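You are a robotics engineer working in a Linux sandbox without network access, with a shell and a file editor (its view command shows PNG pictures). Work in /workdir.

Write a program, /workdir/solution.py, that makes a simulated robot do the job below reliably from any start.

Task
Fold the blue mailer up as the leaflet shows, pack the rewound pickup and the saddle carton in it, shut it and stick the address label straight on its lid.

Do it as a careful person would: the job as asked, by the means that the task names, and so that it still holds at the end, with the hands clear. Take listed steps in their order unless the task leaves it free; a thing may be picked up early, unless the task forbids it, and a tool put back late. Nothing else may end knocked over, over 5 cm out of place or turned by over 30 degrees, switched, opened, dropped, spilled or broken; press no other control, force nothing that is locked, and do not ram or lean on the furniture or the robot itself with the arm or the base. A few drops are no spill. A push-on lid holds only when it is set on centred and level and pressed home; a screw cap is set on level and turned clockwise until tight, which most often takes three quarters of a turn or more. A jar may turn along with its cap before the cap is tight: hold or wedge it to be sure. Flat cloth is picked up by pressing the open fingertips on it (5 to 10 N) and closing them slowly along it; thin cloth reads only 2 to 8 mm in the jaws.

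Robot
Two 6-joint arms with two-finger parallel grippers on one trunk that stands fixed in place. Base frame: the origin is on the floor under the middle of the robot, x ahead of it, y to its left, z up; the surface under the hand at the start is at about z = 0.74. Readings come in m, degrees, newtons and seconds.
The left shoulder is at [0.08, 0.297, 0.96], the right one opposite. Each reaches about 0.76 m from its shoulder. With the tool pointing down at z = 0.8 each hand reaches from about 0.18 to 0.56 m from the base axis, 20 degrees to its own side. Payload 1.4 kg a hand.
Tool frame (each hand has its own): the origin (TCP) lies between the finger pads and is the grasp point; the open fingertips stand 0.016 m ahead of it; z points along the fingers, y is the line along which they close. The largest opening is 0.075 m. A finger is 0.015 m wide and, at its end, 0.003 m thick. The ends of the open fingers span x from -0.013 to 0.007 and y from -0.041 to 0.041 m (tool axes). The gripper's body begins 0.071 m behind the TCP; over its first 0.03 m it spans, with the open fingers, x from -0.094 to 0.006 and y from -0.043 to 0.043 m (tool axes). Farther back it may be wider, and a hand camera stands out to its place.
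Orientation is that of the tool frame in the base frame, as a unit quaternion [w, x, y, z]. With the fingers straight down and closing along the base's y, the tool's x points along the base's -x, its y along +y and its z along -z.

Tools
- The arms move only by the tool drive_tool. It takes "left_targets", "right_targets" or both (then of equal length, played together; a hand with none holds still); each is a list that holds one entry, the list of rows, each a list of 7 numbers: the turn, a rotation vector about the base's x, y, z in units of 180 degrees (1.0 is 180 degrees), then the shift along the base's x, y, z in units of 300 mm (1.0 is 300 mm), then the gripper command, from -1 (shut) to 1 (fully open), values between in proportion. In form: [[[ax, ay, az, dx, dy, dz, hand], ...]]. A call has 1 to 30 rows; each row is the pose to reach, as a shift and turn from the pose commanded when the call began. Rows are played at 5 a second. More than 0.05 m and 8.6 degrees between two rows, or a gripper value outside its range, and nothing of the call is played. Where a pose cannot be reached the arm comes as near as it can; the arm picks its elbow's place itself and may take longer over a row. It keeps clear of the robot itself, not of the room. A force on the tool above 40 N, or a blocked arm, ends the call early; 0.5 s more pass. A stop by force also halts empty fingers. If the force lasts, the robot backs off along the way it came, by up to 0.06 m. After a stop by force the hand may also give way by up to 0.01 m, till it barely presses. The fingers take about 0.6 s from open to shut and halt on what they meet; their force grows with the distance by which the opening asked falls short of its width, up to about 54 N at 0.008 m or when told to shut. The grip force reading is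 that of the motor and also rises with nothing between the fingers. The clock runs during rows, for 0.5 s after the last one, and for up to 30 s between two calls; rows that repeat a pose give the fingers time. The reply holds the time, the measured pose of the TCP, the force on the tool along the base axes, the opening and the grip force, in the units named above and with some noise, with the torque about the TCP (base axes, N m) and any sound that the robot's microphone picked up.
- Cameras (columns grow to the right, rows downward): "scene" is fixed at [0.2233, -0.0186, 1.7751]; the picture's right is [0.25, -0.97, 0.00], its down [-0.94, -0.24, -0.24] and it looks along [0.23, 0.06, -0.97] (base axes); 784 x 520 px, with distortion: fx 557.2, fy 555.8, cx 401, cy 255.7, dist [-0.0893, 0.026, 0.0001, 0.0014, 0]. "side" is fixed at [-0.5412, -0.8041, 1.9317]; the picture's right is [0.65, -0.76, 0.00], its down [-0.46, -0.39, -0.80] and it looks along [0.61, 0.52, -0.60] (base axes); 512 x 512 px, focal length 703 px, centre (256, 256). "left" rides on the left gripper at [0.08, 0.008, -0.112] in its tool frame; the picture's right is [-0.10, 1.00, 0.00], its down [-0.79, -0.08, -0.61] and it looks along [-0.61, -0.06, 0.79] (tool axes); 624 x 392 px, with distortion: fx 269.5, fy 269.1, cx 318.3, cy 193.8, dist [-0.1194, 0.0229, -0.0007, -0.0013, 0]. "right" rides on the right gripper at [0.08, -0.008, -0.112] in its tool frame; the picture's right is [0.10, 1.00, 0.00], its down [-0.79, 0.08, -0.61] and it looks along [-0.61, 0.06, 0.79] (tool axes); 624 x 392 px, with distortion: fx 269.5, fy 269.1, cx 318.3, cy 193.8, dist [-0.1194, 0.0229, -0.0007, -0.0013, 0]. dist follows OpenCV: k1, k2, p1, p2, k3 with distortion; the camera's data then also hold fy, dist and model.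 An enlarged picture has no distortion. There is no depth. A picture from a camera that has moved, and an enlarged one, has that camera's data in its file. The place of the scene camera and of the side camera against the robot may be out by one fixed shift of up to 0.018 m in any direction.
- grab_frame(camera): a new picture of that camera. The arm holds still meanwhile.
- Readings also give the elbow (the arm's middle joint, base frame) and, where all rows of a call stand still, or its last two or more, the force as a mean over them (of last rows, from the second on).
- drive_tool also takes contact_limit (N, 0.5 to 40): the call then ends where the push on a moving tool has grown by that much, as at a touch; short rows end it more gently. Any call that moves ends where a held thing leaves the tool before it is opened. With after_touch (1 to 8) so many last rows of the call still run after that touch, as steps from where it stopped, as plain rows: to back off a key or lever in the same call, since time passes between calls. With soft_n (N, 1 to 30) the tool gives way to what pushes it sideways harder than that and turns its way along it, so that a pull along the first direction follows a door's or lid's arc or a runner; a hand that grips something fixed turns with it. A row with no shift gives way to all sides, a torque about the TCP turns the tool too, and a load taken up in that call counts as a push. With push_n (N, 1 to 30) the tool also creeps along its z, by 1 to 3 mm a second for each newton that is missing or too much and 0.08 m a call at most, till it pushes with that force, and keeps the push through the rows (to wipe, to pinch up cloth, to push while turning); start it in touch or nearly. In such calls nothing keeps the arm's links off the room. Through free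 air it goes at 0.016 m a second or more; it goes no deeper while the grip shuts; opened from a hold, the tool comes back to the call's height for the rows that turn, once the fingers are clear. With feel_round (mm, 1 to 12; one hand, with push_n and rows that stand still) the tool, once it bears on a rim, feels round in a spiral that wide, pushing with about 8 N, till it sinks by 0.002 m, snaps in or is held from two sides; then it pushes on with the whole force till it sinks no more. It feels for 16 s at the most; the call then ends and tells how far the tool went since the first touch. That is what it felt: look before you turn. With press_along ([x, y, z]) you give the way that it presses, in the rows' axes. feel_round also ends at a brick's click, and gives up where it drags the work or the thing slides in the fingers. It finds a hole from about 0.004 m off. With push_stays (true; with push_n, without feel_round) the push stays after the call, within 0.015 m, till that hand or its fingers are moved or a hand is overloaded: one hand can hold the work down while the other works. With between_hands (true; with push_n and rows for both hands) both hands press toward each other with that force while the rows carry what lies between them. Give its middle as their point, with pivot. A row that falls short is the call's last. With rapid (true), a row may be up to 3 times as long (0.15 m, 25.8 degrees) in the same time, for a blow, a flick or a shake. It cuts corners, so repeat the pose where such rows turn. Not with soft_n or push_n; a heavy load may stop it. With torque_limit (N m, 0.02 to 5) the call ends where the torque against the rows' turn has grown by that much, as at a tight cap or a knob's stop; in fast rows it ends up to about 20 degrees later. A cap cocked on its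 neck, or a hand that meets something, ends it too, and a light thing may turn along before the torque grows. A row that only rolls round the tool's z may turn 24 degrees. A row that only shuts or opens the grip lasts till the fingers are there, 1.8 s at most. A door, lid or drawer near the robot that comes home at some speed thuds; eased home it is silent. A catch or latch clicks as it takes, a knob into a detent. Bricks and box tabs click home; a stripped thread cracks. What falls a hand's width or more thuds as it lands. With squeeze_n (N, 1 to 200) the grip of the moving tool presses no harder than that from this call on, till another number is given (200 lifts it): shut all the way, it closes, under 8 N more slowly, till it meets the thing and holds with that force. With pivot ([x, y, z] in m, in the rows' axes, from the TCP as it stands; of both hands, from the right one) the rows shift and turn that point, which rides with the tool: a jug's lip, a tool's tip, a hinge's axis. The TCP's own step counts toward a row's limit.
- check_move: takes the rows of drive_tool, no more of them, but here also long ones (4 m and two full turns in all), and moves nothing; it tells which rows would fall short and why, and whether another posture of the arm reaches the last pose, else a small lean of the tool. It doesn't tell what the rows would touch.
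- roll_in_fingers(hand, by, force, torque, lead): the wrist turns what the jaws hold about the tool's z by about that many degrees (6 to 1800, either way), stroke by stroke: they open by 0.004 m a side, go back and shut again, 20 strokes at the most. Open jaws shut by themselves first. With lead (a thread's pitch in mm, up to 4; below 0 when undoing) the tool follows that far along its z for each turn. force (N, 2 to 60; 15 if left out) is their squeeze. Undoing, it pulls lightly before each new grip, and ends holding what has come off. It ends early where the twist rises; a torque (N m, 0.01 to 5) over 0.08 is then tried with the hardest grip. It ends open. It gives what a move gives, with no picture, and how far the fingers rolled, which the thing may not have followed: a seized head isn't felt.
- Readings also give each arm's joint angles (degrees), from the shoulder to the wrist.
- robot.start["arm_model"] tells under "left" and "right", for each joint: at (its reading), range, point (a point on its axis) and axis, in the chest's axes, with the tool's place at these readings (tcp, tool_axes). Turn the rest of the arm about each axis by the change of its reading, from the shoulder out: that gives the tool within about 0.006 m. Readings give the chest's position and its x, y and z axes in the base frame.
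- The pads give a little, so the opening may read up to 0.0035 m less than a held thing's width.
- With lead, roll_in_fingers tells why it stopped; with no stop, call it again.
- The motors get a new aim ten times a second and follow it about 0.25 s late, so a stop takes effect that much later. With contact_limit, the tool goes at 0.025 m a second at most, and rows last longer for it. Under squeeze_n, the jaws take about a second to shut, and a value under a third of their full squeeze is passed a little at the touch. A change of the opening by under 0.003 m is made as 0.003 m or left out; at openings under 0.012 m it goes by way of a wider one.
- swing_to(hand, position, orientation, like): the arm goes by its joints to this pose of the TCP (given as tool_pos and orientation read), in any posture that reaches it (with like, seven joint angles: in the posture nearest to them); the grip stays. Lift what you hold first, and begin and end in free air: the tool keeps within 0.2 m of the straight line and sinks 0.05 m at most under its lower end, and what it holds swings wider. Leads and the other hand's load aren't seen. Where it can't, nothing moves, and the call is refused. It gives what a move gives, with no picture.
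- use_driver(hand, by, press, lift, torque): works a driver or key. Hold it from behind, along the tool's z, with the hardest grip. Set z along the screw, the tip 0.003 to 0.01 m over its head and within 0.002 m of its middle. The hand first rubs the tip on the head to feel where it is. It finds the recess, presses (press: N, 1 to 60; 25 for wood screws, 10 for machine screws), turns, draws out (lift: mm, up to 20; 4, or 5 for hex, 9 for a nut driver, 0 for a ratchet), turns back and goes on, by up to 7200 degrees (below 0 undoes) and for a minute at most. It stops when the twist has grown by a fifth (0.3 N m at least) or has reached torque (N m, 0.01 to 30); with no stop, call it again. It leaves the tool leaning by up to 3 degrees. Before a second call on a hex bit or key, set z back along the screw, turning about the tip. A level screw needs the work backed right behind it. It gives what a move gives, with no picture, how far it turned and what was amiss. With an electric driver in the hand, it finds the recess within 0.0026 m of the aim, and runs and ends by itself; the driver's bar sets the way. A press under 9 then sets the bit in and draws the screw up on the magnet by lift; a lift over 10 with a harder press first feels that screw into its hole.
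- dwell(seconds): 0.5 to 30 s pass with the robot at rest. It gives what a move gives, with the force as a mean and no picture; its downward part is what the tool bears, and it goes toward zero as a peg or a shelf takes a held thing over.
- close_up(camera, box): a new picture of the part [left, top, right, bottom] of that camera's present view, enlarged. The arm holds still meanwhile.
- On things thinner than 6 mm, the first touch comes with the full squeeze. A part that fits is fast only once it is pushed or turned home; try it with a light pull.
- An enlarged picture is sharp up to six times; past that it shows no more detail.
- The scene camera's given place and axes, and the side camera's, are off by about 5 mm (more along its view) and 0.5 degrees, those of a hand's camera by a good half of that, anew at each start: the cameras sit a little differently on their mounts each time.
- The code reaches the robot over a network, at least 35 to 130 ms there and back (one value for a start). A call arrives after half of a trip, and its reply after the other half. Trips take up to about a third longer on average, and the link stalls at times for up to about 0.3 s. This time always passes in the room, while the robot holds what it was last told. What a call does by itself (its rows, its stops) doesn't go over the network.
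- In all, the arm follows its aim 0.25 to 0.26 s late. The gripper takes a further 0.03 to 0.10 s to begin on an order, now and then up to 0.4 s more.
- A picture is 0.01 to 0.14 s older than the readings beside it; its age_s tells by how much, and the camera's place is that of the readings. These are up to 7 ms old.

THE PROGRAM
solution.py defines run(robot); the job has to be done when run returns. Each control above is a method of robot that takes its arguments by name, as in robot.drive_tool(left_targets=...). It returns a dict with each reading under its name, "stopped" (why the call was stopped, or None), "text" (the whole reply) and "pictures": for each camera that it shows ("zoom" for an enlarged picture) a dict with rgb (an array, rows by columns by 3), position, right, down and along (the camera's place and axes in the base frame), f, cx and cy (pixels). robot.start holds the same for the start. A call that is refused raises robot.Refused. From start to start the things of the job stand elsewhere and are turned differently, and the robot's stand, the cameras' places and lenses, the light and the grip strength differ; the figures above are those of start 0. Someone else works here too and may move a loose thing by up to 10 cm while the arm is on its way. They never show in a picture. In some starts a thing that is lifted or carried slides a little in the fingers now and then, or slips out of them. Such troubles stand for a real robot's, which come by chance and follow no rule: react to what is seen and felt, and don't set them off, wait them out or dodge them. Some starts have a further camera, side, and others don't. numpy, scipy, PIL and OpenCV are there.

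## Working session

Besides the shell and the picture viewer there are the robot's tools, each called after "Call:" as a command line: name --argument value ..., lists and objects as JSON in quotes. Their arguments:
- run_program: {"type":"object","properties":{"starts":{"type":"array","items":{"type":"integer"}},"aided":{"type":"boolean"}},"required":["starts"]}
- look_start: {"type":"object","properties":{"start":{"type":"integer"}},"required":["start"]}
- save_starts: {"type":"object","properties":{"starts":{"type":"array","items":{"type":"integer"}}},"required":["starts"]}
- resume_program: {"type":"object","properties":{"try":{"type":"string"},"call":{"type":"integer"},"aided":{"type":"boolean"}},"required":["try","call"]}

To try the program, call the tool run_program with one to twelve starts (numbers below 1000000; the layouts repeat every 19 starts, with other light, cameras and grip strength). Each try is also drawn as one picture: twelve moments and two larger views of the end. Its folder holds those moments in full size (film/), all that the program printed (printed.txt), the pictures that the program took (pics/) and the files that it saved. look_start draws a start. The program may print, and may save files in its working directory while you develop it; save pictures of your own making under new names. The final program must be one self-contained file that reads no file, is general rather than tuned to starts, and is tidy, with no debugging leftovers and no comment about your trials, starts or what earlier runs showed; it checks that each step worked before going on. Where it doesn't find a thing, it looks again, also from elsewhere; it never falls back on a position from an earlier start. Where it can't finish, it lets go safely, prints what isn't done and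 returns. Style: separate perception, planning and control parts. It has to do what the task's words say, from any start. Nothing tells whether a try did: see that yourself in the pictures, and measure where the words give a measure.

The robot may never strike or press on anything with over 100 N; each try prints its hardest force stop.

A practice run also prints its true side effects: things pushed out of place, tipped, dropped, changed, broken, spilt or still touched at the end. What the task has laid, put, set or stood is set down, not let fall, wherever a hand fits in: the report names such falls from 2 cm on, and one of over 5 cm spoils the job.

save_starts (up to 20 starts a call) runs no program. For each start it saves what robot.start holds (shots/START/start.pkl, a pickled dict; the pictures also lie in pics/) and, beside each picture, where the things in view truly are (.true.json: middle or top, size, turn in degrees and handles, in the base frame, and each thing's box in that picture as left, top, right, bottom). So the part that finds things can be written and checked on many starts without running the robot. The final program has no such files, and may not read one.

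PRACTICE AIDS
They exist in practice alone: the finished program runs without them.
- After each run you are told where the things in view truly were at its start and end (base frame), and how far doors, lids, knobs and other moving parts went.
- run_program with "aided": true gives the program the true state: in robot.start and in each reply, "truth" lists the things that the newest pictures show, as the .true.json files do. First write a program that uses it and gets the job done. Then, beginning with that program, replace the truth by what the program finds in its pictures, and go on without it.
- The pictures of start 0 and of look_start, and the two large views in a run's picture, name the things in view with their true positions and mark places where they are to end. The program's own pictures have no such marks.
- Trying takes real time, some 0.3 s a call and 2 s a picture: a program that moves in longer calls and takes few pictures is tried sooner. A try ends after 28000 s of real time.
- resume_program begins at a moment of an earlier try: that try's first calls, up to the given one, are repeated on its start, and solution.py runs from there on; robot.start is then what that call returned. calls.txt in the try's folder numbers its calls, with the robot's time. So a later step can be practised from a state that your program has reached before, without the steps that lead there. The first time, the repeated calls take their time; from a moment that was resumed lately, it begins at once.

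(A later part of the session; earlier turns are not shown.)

```bash
cd /workdir && cat src/57_places.py && cat src/50_planning.py
```

```text
# ======================================================================================
# Planning: which way to do a step, and where the mailer has to lie for it
# ======================================================================================

FAR_ENOUGH = 330.0


class Way:
    """One way to do a step: the hand, what speaks against it, and how its strokes follow from the mailer.

    The strokes are three lists of stops: to take up the card, to bend it, and to leave it. Meanwhile the other hand presses
    the card down at one of the spots, or takes one of the holds. A way that lifts an ear needs it a little off the table;
    for one that tilts the mailer, the other hand does so while the card is taken up."""

    def __init__(self, hand, cost, maker, *details, spots=(), holds=(), lifts=None, tilts=False, pushes=False):
        self.hand, self.cost, self.maker, self.details = hand, cost, maker, details
        self.spots, self.holds, self.lifts, self.tilts, self.pushes = spots, holds, lifts, tilts, pushes

    def strokes(self, mailer):
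        return self.maker(mailer, *self.details)


def best_way(arms, room, mailer, ways, others=None, helped=False):
    """The cheapest way that works, alone or with the other hand's help: (cost, way, its strokes with their poses chosen)."""
    rated = []
    for way in sorted(ways, key=lambda way: way.cost):
        if way.cost < min([np.inf] + [entry[0] for entry in rated]) + 3 * helped:
            strokes = way.strokes(mailer)
            rated.append((way.cost + plan_stroke(arms[way.hand], room, sum(strokes, []), others), way, strokes))
    best = (np.inf, None, None)
    for cost, way, strokes in sorted(rated, key=lambda entry: entry[0])[:6]:
        if cost < best[0] - 1.5 * helped:
            cost += best_help(arms, room, way, sum(strokes, []))[0] if helped else 0
            best = (cost, way, strokes) if cost < best[0] else best
    return best


def best_first_way(arms, room, mailer, steps):
    """The best way to do the first of some steps that are done in one place, after the cost of the hardest of them."""
    cost, way, strokes = best_way(arms, room, mailer, steps[0](mailer), helped=True)
    if way and steps[1:]:
        cost = max(cost, best_first_way(arms, room, sum(strokes, [])[-1].mailer, steps[1:])[0])
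    return cost, way


def swept(arm, stops):
    """The arm's spheres at some stops, also where it aims at those with a firm push."""
    postures = [(arm.solve(stop.pose)[0], stop) for stop in stops]
    postures += [(arm.aim(q, stop.force), stop) for q, stop in postures if np.linalg.norm(stop.force) > FIRM]
    return arm.balls(np.array([q for q, _ in postures]), np.array([stop.opening for _, stop in postures]))


def grips(stops):
    """Whether these stops end with the fingers shut on the card."""
    return stops[-1].opening == 0 < stops[0].opening


def in_place(stops):
    """Those of a way's stops that the other hand helps with: of a way that slides the mailer, just taking hold."""
    if np.allclose(stops[0].mailer.frame, stops[-1].mailer.frame):
        return stops
    return stops[:1 + [stop.opening for stop in stops].index(0)]


def best_help(arms, room, way, stops):
    """What the other hand does best during a way's stops, a pinning stop or a way to hold, and what that adds to their cost."""
    stops = in_place(stops)
    arm, other, mailer = arms[way.hand], arms[OTHER[way.hand]], stops[0].mailer
    free, path, states = plan_stroke(arm, room, stops), swept(arm, stops), [stop.mailer for stop in stops[2::2]]
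    best = (np.inf if way.spots or way.holds else 0, None)

    def weigh(help_, cost, held):
        return (cost + plan_stroke(arm, room, stops, swept(other, [held])) - free if cost < best[0] and free < np.inf else np.inf), help_

    for aside in (0, 15, 28, 40) if way.spots else ():
        pin = pin_stop(mailer, way.spots, SIDE[other.name] * aside)
        if best[0] > aside / 20:
            best = min(best, weigh(pin, plan_pin(other, room, pin, states, None if aside else path) + aside ** 2 / 1200, pin), key=lambda entry: entry[0])
    for hold in way.holds:
        if best[0] > hold.cost:
            take, there, back = hold.strokes(mailer)
            best = min(best, weigh(hold, hold.cost + plan_stroke(other, room, take + there + back), (take + there)[-1]), key=lambda entry: entry[0])
    return best


HAND_OUTLINE = np.array([(x, y, -104) for x in (-81, -7) for y in (-30, 30)] + [(87, 0, -138), (-44, 0, -140), (-44, 0, -181)])
CARD_MARKS = [(name, point) for name, point, _, _ in outline_marks(14)]


def card_points(mailer):
    """Points along the edges of all panels, in the mailer's own frame."""
    frames = mailer.moved(np.eye(4)).panel_frames()
    return np.array([apply(frames[name], point) for name, point in CARD_MARKS])


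def clear_places(room, mailer):
    """Poses on the table to which the mailer can slide without touching anything, its own first."""
    places = np.array([flat_pose(x, y, yaw, TABLE) for x in range(260, 441, 20) for y in range(-180, 181, 20)
                       for yaw in range(-130, -49, 10)])
    needed = np.array([(x, y, 0, 1) for x in (-135, 135) for y in (-100, 100)]).T
    corners = places @ needed
    places = places[(corners[:, 0].min(1) > room.near_edge - 25) & (corners[:, 1].max(1) < room.left_edge - 10)]
    points = card_points(mailer)
    blocks = [*room.blocks.values(), PLATFORM]

    def gap(frames):
        moved = (points @ np.swapaxes(frames[:, :3, :3], 1, 2) + frames[:, None, :3, 3]).reshape(-1, 3).astype(np.float32)
        return np.array([block.distances(moved).reshape(len(frames), -1).min(1) for block in blocks]).T

    now = gap(mailer.frame[None])
    for share in (1, 0.75, 0.5, 0.25):
        if len(places):
            least = 14 if share == 1 else np.minimum(now, 10) - 1
            places = places[(gap(np.array([blend(mailer.frame, place, share) for place in places])) > least).all(1)]
    return np.concatenate([mailer.frame[None], places])


def joint_costs(arm, stops, places):
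    """For each place of the mailer, a first guess at a stroke's cost from the joints' limits and the platform."""
    costs, shifts = np.zeros(len(places)), places @ inverse(stops[0].mailer.frame)
    stops = [stop for stop in stops if not stop.apart]
    for stop in stops[:1] + stops[:0:-3]:
        left = np.flatnonzero(np.isfinite(costs))
        poses = shifts[left, None] @ stop.poses[np.argsort(stop.cost)[:60]]
        outline = (poses[..., None, :3, 3] + HAND_OUTLINE @ np.swapaxes(poses[..., :3, :3], -1, -2)).reshape(-1, 3)
        clear = PLATFORM.distances(outline).reshape(*poses.shape[:2], len(HAND_OUTLINE)).min(-1) > 26
        slack = np.where(clear, arm.solve(poses)[1], 0).max(1)
        costs[left] = np.maximum(costs[left], np.where(slack < 5, np.inf, np.maximum(20 - slack, 0) ** 2 / 100))
    return costs


def find_place(arms, room, mailer, needs):
    """Where to slide the mailer so that each need is met by one of its (way, stops): (cost, pose, ways)."""
    places = clear_places(room, mailer)
    apart = np.linalg.norm(places[:, None, :2, 3] - places[:, :2, 3], axis=-1) + 150 * np.linalg.norm(places[:, None, :2, 0] - places[:, :2, 0], axis=-1)
    travel = apart[0] / 200 + 0.5 * (apart[0] > 0)
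    guesses = [np.array([way.cost + joint_costs(arms[way.hand], stops, places) for way, stops in need]) for need in needs]
    best, found = (np.inf, None, None), 0
    for _ in range(150):
        totals = travel + sum(guess.min(0) for guess in guesses)
        k = totals.argmin()
        if totals[k] >= best[0] or found > 5:
            break
        cost, ways = travel[k], []
        for need, guess in zip(needs, guesses):
            i = guess[:, k].argmin()
            way, stops = need[i]
            ways.append(way)
            stops = [stop.at(places[k]) for stop in stops]
            cost += way.cost + plan_stroke(arms[way.hand], room, stops)
            cost += best_help(arms, room, way, stops)[0] / 2 if cost < best[0] else 0
            if not np.isfinite(cost):
                guess[i] += 0.1 + 0.5 * (apart[k] < 45)
                guess[:, apart[k] < 45] += 0.05
                guess[i, k] = np.inf
                break
        else:
            best, found, travel[k] = min(best, (cost, places[k], ways), key=lambda x: x[0]), found + 1, np.inf
    return best


def carried(way, goal):
    """A way of gripping the card, with the mailer slid to another place before it is let go."""
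    def strokes(mailer):
        take, there, back = way.strokes(mailer)
        return take, there + carry((take + there)[-1], goal), [stop.at(goal) for stop in back]
    return Way(way.hand, way.cost, strokes, spots=way.spots, lifts=way.lifts)


def place_for(arms, room, mailer, steps, together=1):
    """Where the mailer lies best for the first few of some steps, and for as many of the next as may be."""
    needs, state = [], mailer
    for step in steps:
        needs.append([(way, sum(way.strokes(state), [])) for way in step(state)])
        state = needs[-1][0][1][-1].mailer
    found = [find_place(arms, room, mailer, needs[:count]) for count in range(1, len(needs) + 1)]
    return min(enumerate(found), key=lambda entry: entry[1][0] - 4.5 * entry[0] + 100 * (entry[0] + 1 < together))[1][1]


def distance_from_work(mailer, frame):
    """How far a thing lies from where the blank is now, and from where it and the hands will be."""
    at = frame[:3, 3]
    return min(2.2 * mailer.distances(at[None])[0] + 100, *(np.linalg.norm((at - middle)[:2]) for middle in (mailer.point(0, 0), (350, 0, 0))))


def parking_places(arm, room, mailer, name):
    """Free places on the table for a thing within an arm's reach, as (pose, cost), the farthest from the work first."""
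    length, width, _ = SIZES[name]
    outline = list(itertools.product(np.linspace(-length / 2, length / 2, 5), np.linspace(-width / 2 - 12, width / 2 + 12, 4), [8]))
    places, others = [], [mailer] + [block for other, block in room.blocks.items() if other != name]
    for x, y, yaw in itertools.product(range(220, 601, 20), room.left_edge - np.arange(40, 170, 15), (0, 45, 90, 135)):
        frame = flat_pose(x, y, yaw, TABLE)
        points = apply(frame, outline)
        on_table = points[:, 1].max() < room.left_edge - 8 and points[:, 0].min() > room.near_edge + 15
        in_reach = arm.solve(natural_pose(arm, frame[:3, 3], 12))[1] > 9
        if on_table and in_reach and all(thing.distances(points).min() > 18 for thing in others):
            places.append((frame, max(FAR_ENOUGH - distance_from_work(mailer, frame), 0) / 12 + abs(x - 480) / 150))
    return sorted(places, key=lambda place: place[1])
# ======================================================================================
# Planning: clearances, the hand's attitude along a stroke, routes through free air
# ======================================================================================

CLEAR = np.minimum(2 + 0.08 * BALL_BACK, 11)
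CLEAR_IN_TOUCH = np.where(BALL_BACK < 10, -99, np.minimum(0.07 * BALL_BACK - 2, 6))
CLEAR_OF_ROBOT = 14.0
AMPLE = 25.0
FIRM = 6.0


class Stop:
    """A station of a stroke: the poses that may serve, and what the hand does and meets there."""

    def __init__(self, poses, mailer, opening=0.0, force=(0, 0, 0), touch=(), ignore=(), cost=0.0, speed=50.0, toward=None):
        self.poses = np.reshape(poses, (-1, 4, 4))
        self.cost = cost + np.zeros(len(self.poses))
        self.mailer, self.touch, self.ignore = mailer, touch, ignore
        self.opening, self.force, self.speed = opening, np.array(force, float), speed
        self.pose, self.apart, self.toward, self.peak = self.poses[0], False, toward, None

    def at(self, frame):
        """The same stop with the mailer lying elsewhere; one that is apart from the mailer stays where it is."""
        shift, moved = np.eye(4) if self.apart else frame @ inverse(self.mailer.frame), copy.copy(self)
        moved.poses, moved.pose, moved.force = shift @ self.poses, shift @ self.pose, shift[:3, :3] @ self.force
        moved.mailer = self.mailer.moved(frame)
        return moved


class Room:
    """What the arms have to keep clear of, besides the mailer and each other, and the least slack that a stroke may have."""

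    def __init__(self, blocks=(), near_edge=0.0, left_edge=np.inf):
        self.blocks, self.near_edge, self.left_edge, self.least = dict(blocks), near_edge, left_edge, -6.0

    def lenient(self):
        """For carrying out what has been planned, although the mailer is then seen to lie a little differently."""
        room = copy.copy(self)
        room.least = 2 * self.least
        return room

    def slack(self, balls, mailer, touch=(), ignore=(), others=None):
        """For each posture, how much more room its spheres have than they need (AMPLE at most)."""
        points = balls.reshape(-1, 3)
        radii, clear, in_touch = (np.tile(a, len(balls)) for a in (BALL_RADII, CLEAR, CLEAR_IN_TOUCH))
        lowest = points[:, 2] - radii - clear
        slack = np.minimum(points[:, 2] - radii - mailer.frame[2, 3] - (in_touch if "table" in touch else clear), AMPLE)

        def limit(top, distances, needed):
            low = np.flatnonzero(lowest < top + AMPLE)
            slack[low] = np.minimum(slack[low], distances(points[low], radii[low]) - radii[low] - needed[low])

        limit(PLATFORM.top, lambda at, _: PLATFORM.distances(at), np.maximum(clear, CLEAR_OF_ROBOT))
        for name, block in self.blocks.items():
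            if name not in ignore:
                limit(block.top, lambda at, _: block.distances(at), in_touch if name in touch else clear)
        for touched, needed in ((True, in_touch), (False, clear)):
            names = [name for name in PANELS if (name in touch) == touched and name not in ignore]
            limit(mailer.top(), lambda at, r: mailer.distances(at, names, r + AMPLE + 11), needed)
        slack = slack.reshape(len(balls), -1).min(1)
        if others is not None:
            free = np.flatnonzero(slack > self.least)
            slack[free] = np.minimum(slack[free], gaps(balls[free], others) - CLEAR_OF_ROBOT)
        return slack


def gaps(balls, others):
    """The least distance between each posture's spheres and those of the other arm's postures."""
    coarse = (BALL_BACK > 30) | (np.arange(len(BALL_BACK)) % 6 == 0)
    mine, radii = balls[:, coarse] - others[0, 0], BALL_RADII[coarse]
    least = np.full(len(balls), np.inf)
    for other in others[:, coarse] - others[0, 0]:
        low, high = (other - radii[:, None]).min(0), (other + radii[:, None]).max(0)
        near = (np.maximum(low - mine, mine - high).max(-1) < radii + CLEAR_OF_ROBOT + AMPLE)
        points = mine[near]
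        squares = (points ** 2).sum(1) + (other ** 2).sum(1)[:, None] - 2 * other @ points.T
        distances = np.full(near.shape, np.inf, np.float32)
        distances[near] = (np.sqrt(np.maximum(squares, 0)) - radii[:, None]).min(0, initial=np.inf)
        least = np.minimum(least, (distances - radii).min(1))
    return least


def rate(arm, room, stop, chosen, others):
    """What speaks against some of a stop's poses: nearness to joint limits and obstacles.

    For a firm push the motors aim well beyond the pose, and the robot refuses aims that would meet itself."""
    q, joint_slack = arm.solve(stop.poses[chosen])
    cost = np.where(joint_slack < 6 + room.least / 2, np.inf, np.maximum(16 - joint_slack, 0) ** 2 / 50)
    open_ = np.flatnonzero(np.isfinite(cost))
    if len(open_):
        slack = room.slack(arm.balls(q[open_], stop.opening), stop.mailer, stop.touch, stop.ignore, others)
        force, free = stop.force if stop.peak is None else stop.peak, slack > room.least
        if np.linalg.norm(force) > FIRM and free.any():
            balls = arm.balls(arm.aim(q[open_[free]], force), stop.opening)
            apart = (PLATFORM.distances(balls.reshape(-1, 3)).reshape(len(balls), -1) - BALL_RADII).min(1)
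            apart = apart if others is None else np.minimum(apart, gaps(balls, others) + 5)
            slack[free] = np.minimum(slack[free], apart - CLEAR_OF_ROBOT)
        cost[open_] += np.where(slack <= room.least, np.inf, np.maximum(10 - slack, 0) ** 2 / 60 + np.maximum(-slack, 0) * 2)
    return cost


def plan_stroke(arm, room, stops, others=None):
    """Choose a pose at each stop so that the hand keeps clear and turns little; gives the cost, in which the worst stop counts more."""
    trail, total, before = [], None, None
    for stop in stops:
        axes = stop.poses[:, :3, :3].reshape(-1, 9).astype(np.float32)
        if before is None:
            best, came = np.zeros(len(axes)), np.zeros(len(axes), int)
        else:
            squares = np.maximum(3 - axes @ before.T, 0) * 3283
            through = np.where((squares < 33 ** 2) | (squares.size == 1), squares / 500 + np.sqrt(squares) / 40, np.inf) + total
            best, came = through.min(1), through.argmin(1)
        chosen = np.flatnonzero(np.isfinite(best + stop.cost))
        tightness = rate(arm, room, stop, chosen, others)
        cost = best[chosen] + stop.cost[chosen] + tightness
        keep = np.argsort(cost)[:min(np.isfinite(cost).sum(), 700)]
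        if not len(keep):
            return np.inf
        chosen, total = chosen[keep], cost[keep].astype(np.float32)
        trail.append((chosen, came[chosen], tightness[keep]))
        before = axes[chosen]
    place, worst = 0, 0
    for stop, (chosen, came, tightness) in zip(stops[::-1], trail[::-1]):
        stop.pose, worst, place = stop.poses[chosen[place]], max(worst, tightness[place]), came[place]
    return float(total[0] / len(stops) + worst / 4)


def plan_route(arm, room, mailer, start, goal, others):
    """A way through free air between two (pose, opening) pairs, as stops; slow where it is narrow."""
    def state(tip, opening):
        return np.r_[arm.solve(tip)[0], opening]

    def slack(states):
        return room.slack(arm.balls(states[:, :6], states[:, 6]), mailer, others=others)

    def places(states):
        return arm.forward(states[:, :6])[:, :3, 3]

    def needed(states):
        from_ends = np.linalg.norm(places(states)[:, None] - places(ends), axis=-1)
        return np.minimum((np.minimum(end_slack, 6) - 1.5 + 0.15 * from_ends).min(1), margin)

    def leg(a, b):
        states = a + (b - a) * np.linspace(0, 1, int(np.linalg.norm((b - a) * weights) / 7) + 2)[:, None]
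        room_left = slack(states)
        short = needed(states) - room_left
        return states, room_left, states[short.argmax()] if short.max() > 0 else None

    def waypoints(count):
        tips = []
        for tip, _ in (start, goal):
            ways = (-tip[:3, 2], Z, unit(Z - tip[:3, 2]), unit(Z + arm.mirror * Y), unit(Z - X), unit(0.2 * Z + arm.mirror * Y))
            tips += [pose(away * way) @ tip for away in (20, 50, 100, 170) for way in ways]
            for away in np.geomspace(12, 220, count):
                tips.append(pose(away * unit(random.normal(0, 1, 3) + 0.6 * Z)) @ tip @ small_motion([0, 0, 0, *random.normal(0, away / 14, 3)]))
        spots = random.uniform((250, 60, 880), (480, 400, 1060), (60, 3)) * (1, arm.mirror, 1)
        openings = [start[1]] * (len(tips) // 2) + [goal[1]] * (len(tips) // 2 + len(spots))
        q, joint_slack = arm.solve(np.array(tips + [natural_pose(arm, spot, *random.normal(0, (20, 20, 50))) for spot in spots]))
        states = np.c_[q, openings]
        return np.concatenate([ends, states[(joint_slack > 6) & (slack(states) > needed(states))]])

    def search(nodes, power):
        """Try the shortest way through some nodes; drop its blocked legs, shun others that pass near them, and try again."""
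        squares, legs = (((nodes[:, None] - nodes) * weights) ** 2).sum(-1) + 1e-6, {}
        lengths = squares ** (power / 2) + 25
        for _ in range(150 * power):
            before, way = dijkstra(lengths, indices=1, return_predecessors=True)[1], [0]
            if before[0] < 0:
                break
            while way[-1] != 1:
                way.append(before[way[-1]])
            pairs = list(zip(way, way[1:]))
            legs |= {pair: leg(*nodes[list(pair)]) for pair in pairs if pair not in legs}
            blocked = [pair for pair in pairs if legs[pair][2] is not None]
            if not blocked:
                return nodes[way], [legs[pair][:2] for pair in pairs]
            for pair in blocked:
                off = (((nodes - legs[pair][2]) * weights) ** 2).sum(1)
                toward = off[:, None] - off + squares
                share = np.clip(toward / squares / 2, 0, 1)
                lengths *= 1 + 0.6 * (off[:, None] + share * (share * squares - toward) < 30 ** 2)
                lengths[pair] = lengths[pair[::-1]] = 0
        return None

    weights = np.array([380, 380, 330, 240, 190, 110, 0.6])
    ends = np.array([state(*start), state(*goal)])
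    end_slack, random = slack(ends), np.random.default_rng(0)
    for count, power, margin in ((0, 1, 6), (60, 2, 6), (0, 1, 2), (80, 2, 2), (250, 2, -1)):
        found = search(waypoints(count), power)
        if found:
            break
    else:
        raise Setback(f"no free way for the {arm.name} arm")
    stops = []
    for states, room_left in search(np.concatenate([ends, found[0][1:-1]]), 1)[1]:
        speeds = np.clip(50 + 9 * np.array([room_left[max(i - 5, 0):i + 6].min() for i in range(len(states))]), 45, 260)
        stops += [Stop(tip, mailer, opening, speed=speed) for tip, opening, speed in zip(arm.forward(states[:, :6]), states[:, 6], speeds)][1:]
    for stop in stops[-2:]:
        stop.speed = min(stop.speed, 60)
    return stops


def natural_pose(arm, position, pitch=0.0, sideways=0.0, roll=0.0):
    """Fingers down in the arm's own plane, then pitched outward, swung sideways and rolled."""
    heading = np.degrees(np.arctan2(*(np.asarray(position)[:2] - arm.root[:2])[::-1]))
    return pose(position, turn(Z, heading) @ turn(Y, -pitch) @ turn(X, sideways) @ turn(Z, roll) @ DOWN)
```

```bash
cd /workdir && sed -n 255,335p src/55_strokes.py
```

```text
    take = [stop(75, 18, 0, 56, gap=25), stop(40, 18, 0, 58, gap=9)]
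    there = [stop(40, wall, hem, 60, 0, inward, up) for wall, hem, inward, up in (
        (24, 12, 0.5, 1), (42, 10, 1, 1), (62, 10, 1, 0.5), (80, 10, 1.5, 0), (92, 25, 4, -1), (92, 50, 3, -2), (92, 72, 1.5, -2.5), (92, 90, 0, -2.5))]
    back = [stop(40, wall, hem, 60, gap=gap, speed=60) for wall, hem, gap in ((86, 66, 0), (70, 52, 0), (50, 42, 12))]
    return take, there, back


def tilting(hold, side):
    """The stop of a hand that holds the mailer as at another, but with one side of it lifted off the table."""
    edge = hold.mailer.frame @ pose((-SIDE[side] * HALF_WIDTH, 0, 0))
    return Stop(edge @ pose(5 * Z, turn(Y, -SIDE[side] * 8)) @ inverse(edge) @ hold.pose, hold.mailer, 0, 0.5 * Z, speed=30)


def roll_stroke(mailer, side, sign):
    """Back a side flap's outer wall with one finger, curl the flap over the ears with the other, and pinch it home."""
    outer, top, inner = side_creases(side)
    stop = functools.partial(flap_stop, mailer.folded({wall: max(mailer.angles[wall], 86) for wall in EARS}), side, sign)
    if mailer.angles[top] + mailer.angles[inner] < 75:
        take = [stop("inner", 24, 0, 0, 60, 20, gap=14), stop("inner", 24, 0, 0, 60, 20)]
        lift = [stop("inner", 24, 68, 55, 60, 30, 1, -0.5), stop("inner", 24, 84, 68, 56, 38, 1.5, -1)]
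    else:
        take = [stop("outer", 44, 0, 0, 60, 54, gap=14), stop("outer", 44, 0, 0, 60, 54)]
        lift = [stop("outer", 44, 72, 0, 60, 46, 2.5)]
    curl = [stop("outer", *row) for row in ((38, 90, 80, 48, 40, 2, -2), (38, 90, 92, 32, 44, 2, -3), (36, 90, 104, 16, 48, 2, -3),
                                            (33, 90, 122, 0, 44, 0, -3), (28, 90, 145, 0, 31, -1, -2), (27, 90, 165, 0, 20, 0, 0),
                                            (27, 90, 180, 0, 10, 0, 1))]
    curl[-1].peak = -LATCH_FORCES[-2] * Z
    leave = [stop("outer", 25, 90, 180, 0, 40, gap=15) for _ in range(2)]
    leave[1].poses = pose(62 * Z) @ leave[1].poses
    leave[1].mailer = leave[1].mailer.folded({outer: 54, top: 50, inner: 58})
    return take, lift + curl, leave


def lid_hold_stroke(mailer, side, slant, sign, first, last):
    """Grip the lid across a flat wing, the fingers slanting so that their heel stays clear of the tuck, and turn the back wall by it."""
    def hold(back, gripped):
        angles = {"back": gripped, "lid": max(mailer.angles["lid"], 0)}
        return edge_hold_stroke(mailer.folded({"back": back}), "lid", angles, (SIDE[side] * 59, 155), 70, slant, sign, 5)

    gripped = min(first + 15, last)
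    return hold(first, gripped)[0], hold(gripped, gripped)[1] + hold(last, last)[1], hold(last, last)[2]


def tuck_stroke(mailer, along):
    """Push the tuck over while the other hand holds the lid."""
    def push(angle, load=1.0, gap=0.0, reach=40):
        return push_stop(mailer.folded({"tuck": angle}), "tuck", (along, LID_END + reach), load * mailer.torque("tuck", angle) / reach,
                         gap, touch=("lid",), flank=3.0, speed=55)

    now, rest = mailer.angles["tuck"], mailer.sprung_back({"tuck": TUCK_FOLD}, held=True).angles["tuck"]
    there = [push(angle) for angle in np.linspace(12, TUCK_FOLD, 8) if angle > now + 4]
    return [push(now, 0, 13), push(now, 0)], there, [push(98, 0.6), push(80, 0.3), push(rest, 0), push(rest, 0, 14)]


def wing_stroke(mailer, side):
    """Push a wing of the upright lid right round, low down so that the lid gives little."""
    wing = f"{side} wing"

    def push(angle, load=0.0, gap=0.0, lid=0.0):
        state = mailer.folded({wing: angle, "lid": mailer.angles["lid"] + lid})
        return push_stop(state, wing, (SIDE[side] * 109, 155), load * mailer.torque(wing, angle) / 37, gap, touch=("lid",), flank=2.0, speed=55)

    now = mailer.angles[wing]
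    course = ((22, 1, 5), (45, 1, 8), (70, 1, 5), (95, 1, 0), (118, 1, -3), (138, 1, -4), (155, 1, -5))
    there = [push(angle, load, 0, lid) for angle, load, lid in course if angle > now + 5]
    return [push(now, 0, 13), push(now)], there, [push(132, 0.5), push(108, 0.1), push(88, 0, 3), push(88, 0, 14)]


def shut_stroke(mailer, leaning, slant, sign):
    """Wedge lid and tuck between the fingers, lower them until the tuck is behind the front wall, and press the lid home.

    The tuck is bent no further than it must be, since its spring is what keeps the lid shut."""
    def stop(lid, lean, depth, opening, press=0.0, down=0.0, gap=0.0):
        frame = mailer.folded({"lid": lid}).panel_frames()["lid"]
        behind, across = apply(frame, (0, LID_END - depth, -gap)), mailer.direction(0, -cos(leaning * lean), -sin(leaning * lean))
        _, along, inside = apply(inverse(frame), behind + opening * across) - (0, LID_END, CARD)
        tuck = np.clip(np.degrees(np.arctan2(inside, along)), min(mailer.angles["tuck"], 90), 180) if inside > 0 else 90
        back = turn(across, slant) @ np.cross(across, mailer.direction(1, 0))
        axes = np.c_[np.cross(back, sign * across), sign * across, -back]
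        return Stop(pose(behind + across * opening / 2 + 6 * abs(sin(slant)) * back, axes), mailer.folded({"lid": lid, "tuck": tuck}),
                    opening, press * frame[:3, 2] - down * Z, ("lid", "tuck", "front"), speed=32, toward=frame[:3, 2])
```

```bash
cd /workdir && sed -n 1,330p src/70_job.py
```

```text
# ======================================================================================
# The job: finding things, moving about, holding and shifting the mailer
# ======================================================================================

CALIBRATION_POSES = [(0, 0, 0, 0, 170), (25, 30, 80, -30, 110), (-20, -30, 70, 30, 120), (30, -25, -20, 0, 100),
                     (-15, 30, -70, 20, 120), (20, 0, -100, -20, 130), (-25, 0, 20, 40, 90), (35, 10, 110, 0, 90)]
LOOKOUTS = ((400, 250, 990), (400, 60, 990))
HAUNTS = {"leaflet": ((660, 0), 220, np.arange(-110, -69, 3)), "feeder": ((450, -330), 220, np.arange(-150, -29, 6))}


class Worker:
    """What all steps share: what is known of the things, and moves through free air."""

    def __init__(self, robot):
        self.rig = Rig(robot)
        self.room = Room()
        self.mailer = Mailer(pose(WORK_AREA))
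        self.doubts = dict.fromkeys(PANELS, 1.0)
        self.fast = {}
        self.things = {}
        self.packed = {}
        self.pins = {}

    def note(self, name, frame):
        self.things[name], self.room.blocks[name] = frame, obstacle(name, frame)

    def outlooks(self):
        """Pictures of the whole table: from above with the arms out of the way, then from each hand."""
        rig = self.rig
        for hand in HANDS:
            self.park(hand, FULL_OPENING)
        yield rig.look("scene")
        for hand in HANDS:
            for x, y, z in LOOKOUTS:
                self.go(hand, natural_pose(rig.arms[hand], (x, -SIDE[hand] * y, z), 20), FULL_OPENING)
                yield rig.look(hand)
                yield rig.look("scene")
            self.park(hand, FULL_OPENING)

    def find(self, name, *haunts):
        """Look for a thing in some regions (middle, reach, yaws), from one place after another."""
        for view in self.outlooks():
            for haunt in haunts:
                frame = find_figure(view, FIGURES[name], *haunt)
                if frame is not None:
                    return frame
        raise Trouble(f"the {name} is not to be seen")

    def survey(self):
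        """Find the table's edges and the things on it."""
        self.room = Room(self.room.blocks, *table_edges(next(self.outlooks())))
        for name, haunt in HAUNTS.items():
            self.note(name, self.find(name, haunt))
        for name in ITEMS:
            self.note(name, self.find(name, ((400, self.room.left_edge - 230), 240, np.arange(0, 180, 8))))

    def calibration_pose(self, hand, pitch, sideways, roll, x, height):
        """A pose from which a hand's camera sees the flat blank, as near to a given attitude as there is room for."""
        arm, s = self.rig.arms[hand], SIDE[hand]
        for share in np.arange(1, 0, -0.1):
            position = np.maximum(self.mailer.point(x, 30, height + 40 * (1 - share)), (340 - 40 * share, -np.inf, 0))
            tip = natural_pose(arm, position, share * pitch, share * sideways * s, share * roll * s)
            q, slack = arm.solve(tip)
            balls = arm.balls(q[None], FULL_OPENING)
            if slack > 4 and self.room.slack(balls, self.mailer)[0] > 12 and (balls[0, :, 2] - BALL_RADII).min() > TABLE + 60:
                return tip
        return None

    def calibrate(self):
        """Look at the flat blank from all round, to learn what the arms' readings and the cameras' data are off by."""
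        rig, calibration = self.rig, self.rig.calibration

        def sight(view, reach):
            found = read_blank(view, self.mailer.point(0, 0), reach, yaw_of(self.mailer.frame) + np.arange(-8, 9, 2))
            calibration.sightings += [(view, found[1])] if found else []
            return found

        self.mailer = Mailer(self.find("blank", ((330, 0), 240, np.arange(-150, -29, 3))))
        for hand in HANDS:
            self.park(hand, FULL_OPENING)
        self.mailer = Mailer((sight(rig.look("scene", self.mailer.point(0, 60), 260), 21) or [self.mailer.frame])[0])
        for hand in HANDS:
            for tip in (self.calibration_pose(hand, *wish) for wish in CALIBRATION_POSES):
                if tip is not None:
                    self.go(hand, tip, FULL_OPENING)
                    view = rig.look(hand)
                    calibration.fingertips[hand] += [(view, *found) for found in open_fingertips(view)]
                    sight(view, 45)
            self.park(hand, FULL_OPENING)
        if min(sum(view.hand == hand for view, _ in calibration.sightings) for hand in HANDS) < 4:
            raise Setback("the blank was not seen often enough")
        self.mailer = Mailer(calibration.solve(self.mailer.frame))

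    def fit(self, view, mailer):
        """Take the mailer as a picture has it; gives whether it was made out near a guess."""
        solid = np.concatenate([view.arms] + [spheres_in(name, mailer.frame @ berth) for name, berth in self.packed.items()])
        doubts = {name: max(doubt, 2 + 3 * (mailer.angles[name] > 8)) for name, doubt in self.doubts.items()}
        fast = self.fast | ({} if mailer.angles["base"] else {"base": 0})
        guess = mailer.moved(flat_pose(*mailer.frame[:2, 3], yaw_of(mailer.frame), TABLE)).folded(fast)
        sight = see_mailer(view, guess, solid, doubts | dict.fromkeys(fast, 1e-6))
        if sight.good:
            self.mailer = sight.levelled(self.rig.tip(view.hand)[:3, 3] if view.hand else mailer.point(0, 0)).folded(fast)
            self.doubts = sight.doubts
        return sight.good

    def observe(self, camera):
        rig = self.rig
        return self.fit(rig.look(camera) if camera in HANDS else rig.look(camera, self.mailer.point(0, 20, 40), 230), self.mailer)

    def check(self, hand, shift=np.inf):
        """Make sure that the mailer is as it is believed to be, by a hand's camera or else from above."""
        was = self.mailer.frame
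        if not self.observe(hand) and not self.observe("scene"):
            raise Setback("the mailer is not as expected")
        if np.linalg.norm((self.mailer.frame - was)[:2, 3]) + 1.5 * np.linalg.norm(turn_between(was, self.mailer.frame)) > shift:
            raise Setback("the mailer has moved")

    def locate(self):
        """Find the mailer wherever it is, with its loose creases more and more in doubt."""
        for looks, view in enumerate(self.outlooks()):
            self.doubts = {name: max(doubt, min(5 + 5 * looks, 12)) for name, doubt in self.doubts.items()}
            frame = search_figure(view, card_figure(self.mailer), self.mailer.point(0, 0), 180, yaw_of(self.mailer.frame) + np.arange(-60, 61, 4))[0]
            view = view if view.hand else self.rig.look("scene", apply(frame, (0, 20, 40)), 230)
            if self.fit(view, self.mailer) or self.fit(view, self.mailer.moved(frame)):
                return
        raise Trouble("the mailer cannot be made out")

    def go(self, hand, goal, opening):
        rig = self.rig
        for _ in range(3):
            self.come_free(hand)
            rig.settle(hand)
            start = rig.tip(hand), rig.grip[hand]
            if rig.follow(hand, plan_route(rig.arms[hand], self.room, self.mailer, start, (goal, opening), rig.claims(OTHER[hand]))):
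                return
        raise Setback(f"the {hand} arm does not get through")

    def draw_back(self, hand, distances, enough):
        """Move a hand back or up by the least of some distances that gives it enough room, or else the most room."""
        rig, arm = self.rig, self.rig.arms[hand]
        tip = rig.tip(hand)
        poses = np.array([pose(away * unit(up * Z - tip[:3, 2])) @ tip for away in distances for up in (1, 0, 4)])
        q, reach = arm.solve(poses)
        slack = np.where(reach > 2, self.room.slack(arm.balls(q, rig.grip[hand]), self.mailer, others=rig.claims(OTHER[hand])), -99)
        if slack.max() > -1:
            rig.follow(hand, [Stop(poses[np.argmax(np.minimum(slack, enough))], self.mailer, rig.grip[hand], speed=70)])

    def come_free(self, hand):
        """Draw the fingers back if they may be touching the card."""
        if self.room.slack(self.rig.balls(hand), self.mailer)[0] < -1:
            self.draw_back(hand, (20, 40, 60), 4)

    def let_go(self):
        """Take both hands off the mailer and up, without trusting what is believed of it."""
        for hand in HANDS:
            self.unpin(hand)
            if self.rig.tip(hand)[2, 3] < self.mailer.top() + 40:
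                self.draw_back(hand, (130, 100, 70, 40), 0)

    def park(self, hand, opening=0.0):
        self.unpin(hand)
        goal = natural_pose(self.rig.arms[hand], (300, -SIDE[hand] * 430, 1000), 14)
        if np.linalg.norm((goal - self.rig.tip(hand))[:3, 3]) > 30:
            self.go(hand, goal, opening)

    def unpin(self, hand):
        if hand in self.pins:
            self.rig.follow(hand, self.pins.pop(hand)[1:])


class Handler(Worker):
    """Carries out the ways of doing a step, with the other hand holding the mailer."""

    def make_room(self, hand, stops):
        """Take the other hand away if it is near these stops."""
        if OTHER[hand] not in self.pins and gaps(swept(self.rig.arms[hand], stops[::2]), self.rig.claims(OTHER[hand])).min() < 35:
            self.park(OTHER[hand])

    def pinning(self, hand):
        """The spheres of the other arm if it holds the card down."""
        return self.rig.claims(OTHER[hand]) if OTHER[hand] in self.pins else None

    def still_helps(self, way, stops):
        """Whether the other hand presses the card down well enough for a way's stops where it is."""
        rig, hand = self.rig, OTHER[way.hand]
        old, arm, room = self.pins.get(hand, [None])[0], rig.arms[way.hand], self.room
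        return (old and any(np.linalg.norm(old.mailer.point(x, y) - old.pose[:3, 3]) < 12 for x, y, _ in way.spots)
                and all(room.slack(rig.balls(hand), stop.mailer, old.touch)[0] > -3 for stop in stops[::2])
                and plan_stroke(arm, room, stops) + 1 > plan_stroke(arm, room, stops, rig.claims(hand)))

    def help_with(self, way):
        """Have the other hand hold the mailer as a way needs it, or go out of the way."""
        hand, stops = OTHER[way.hand], sum(way.strokes(self.mailer), [])
        if not way.spots and not way.holds:
            self.park(hand)
        elif not self.still_helps(way, in_place(stops)):
            help_ = best_help(self.rig.arms, self.room.lenient(), way, stops)[1]
            if help_ is None:
                raise Setback("no way to hold the mailer")
            for either in HANDS:
                self.unpin(either)
            self.pin(hand, help_) if way.spots else self.hold(help_)

    def pin(self, hand, pin):
        self.approach(hand, [Stop(pose(15 * Z) @ pin.pose, self.mailer)])
        pin = pin.at(self.mailer.frame)
        self.rig.follow(hand, [Stop(pin.pose, self.mailer, 0, -Z, speed=30), pin])
        self.pins[hand] = [pin, Stop(pin.pose, self.mailer, speed=40), Stop(pose(15 * Z) @ pin.pose, self.mailer)]

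    def hold(self, way):
        """Have a hand do a way's strokes but for leaving the card."""
        self.approach(way.hand, sum(self.choose([way])[1], []))
        take, there, back = self.choose([way])[1]
        self.take_up(way.hand, take)
        self.play(way.hand, there, hold=3)
        self.pins[way.hand] = (take + there)[-1:] + back

    def choose(self, ways, others=None):
        """The best of some ways and its strokes."""
        cost, way, strokes = best_way(self.rig.arms, self.room.lenient(), self.mailer, ways, others)
        if way is None:
            raise Setback("no way to reach the card")
        return way, strokes

    def way_for(self, *steps, together=1):
        """The way to do the first of some steps, after sliding the mailer if need be to where the first few can be done."""
        for attempt in range(5):
            cost, way = best_first_way(self.rig.arms, self.room, self.mailer, steps[:together])
            if cost < 7 + 2 * attempt or attempt == 4:
                break
            goal = place_for(self.rig.arms, self.room, self.mailer, steps, together)
            slide = None if goal is None or np.allclose(goal, self.mailer.frame) else self.carrying(holding_ways(self.mailer), goal)
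            if slide is None:
                break
            self.perform(slide)
        if way is None:
            raise Setback("no place for the mailer where the card can be reached")
        return way

    def carrying(self, ways, goal):
        """The best of some grips, with the mailer slid to a place or as near to it as one grip allows."""
        for share in (1, 0.75, 0.5, 0.3) if goal is not None else ():
            part_way = blend(self.mailer.frame, goal, share)
            way = best_way(self.rig.arms, self.room, self.mailer, [carried(way, part_way) for way in ways])[1]
            if way:
                return way
        return None

    def approach(self, hand, stops):
        """Bring a hand to the first of some stops and look at the mailer from there."""
        self.unpin(hand)
        self.make_room(hand, stops)
        self.go(hand, stops[0].pose, stops[0].opening)
        self.check(hand, 24)

    def take_up(self, hand, stops):
        """Play the stops that take up the card; make sure that it is between the fingers, or else that it did not block them."""
        was = self.mailer
        self.play(hand, stops, hold=4)
        if self.rig.opening(hand) < 1 if grips(stops) else np.linalg.norm((self.rig.tip(hand) - stops[-1].pose)[:3, 3]) > 12:
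            self.play(hand, stops[::-1])
            self.expect(was)
            raise Setback("the fingers missed the card")

    def play(self, hand, stops, hold=1):
        if stops:
            self.rig.follow(hand, stops, hold)
            self.expect(stops[-1].mailer)

    def push(self, hand, stops, holding):
        self.rig.push(hand, stops, holding)
        self.expect(stops[-1].mailer)

    def expect(self, mailer):
        self.doubts |= {name: 12.0 for name in PANELS if abs(mailer.angles[name] - self.mailer.angles[name]) > 4}
        self.mailer = mailer

    def loosen(self, panel):
        """Pry up a panel that is too near the table for a finger to get under it."""
        for _ in range(3):
            if self.mailer.rise(panel) < (12 if panel.endswith("inner") else 5):
                self.perform(self.choose(pry_ways(self.mailer, panel))[0])

    @contextlib.contextmanager
    def tilted(self, side):
        """Meanwhile the hand that holds the mailer lifts one side of it off the table."""
        hand = OTHER[side]
        hold = self.pins[hand][0]
        self.rig.follow(hand, [tilting(hold, side)], hold=2)
        try:
            yield
        finally:
            self.rig.follow(hand, [Stop(hold.pose, self.mailer, speed=30), hold])

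    def perform(self, way, seconds=0, finish=None):
        """Take up the card, bend it, hold it so for a while or finish it off, and leave it."""
        hand, other = way.hand, OTHER[way.hand]
        if way.lifts:
            self.loosen(way.lifts)
        slides = not np.allclose(way.strokes(self.mailer)[-1][-1].mailer.frame, self.mailer.frame)
        self.unpin(hand)
        self.help_with(way)
        self.approach(hand, sum(self.choose([way], None if slides else self.pinning(hand))[1], []))
        take, there, back = self.choose([way], None if slides else self.pinning(hand))[1]
        with self.tilted(hand) if way.tilts else contextlib.nullcontext():
            self.take_up(hand, take)
        if slides:
            self.park(other)
        holding = self.pins[other][0] if way.pushes and way.holds else None
        self.push(hand, there, holding) if way.pushes else self.play(hand, there)
        if grips(take) and self.rig.opening(hand) < 1:
            raise Setback("the card slipped out of the fingers")
        if seconds:
            self.rig.wait(seconds)
        if finish:
            finish(hand, there[-1])
        if holding:
            self.rig.follow(other, [holding], hold=0)
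        self.play(hand, back)
        self.check(hand)

    def achieve(self, aim, done, step, tries=4):
        """Do a step until its aim is reached; after a setback, take stock first."""
        for _ in range(tries):
            if done():
                return
            try:
                step()
            except Setback as setback:
                print(f"Trying again to {aim}: {setback}.")
```

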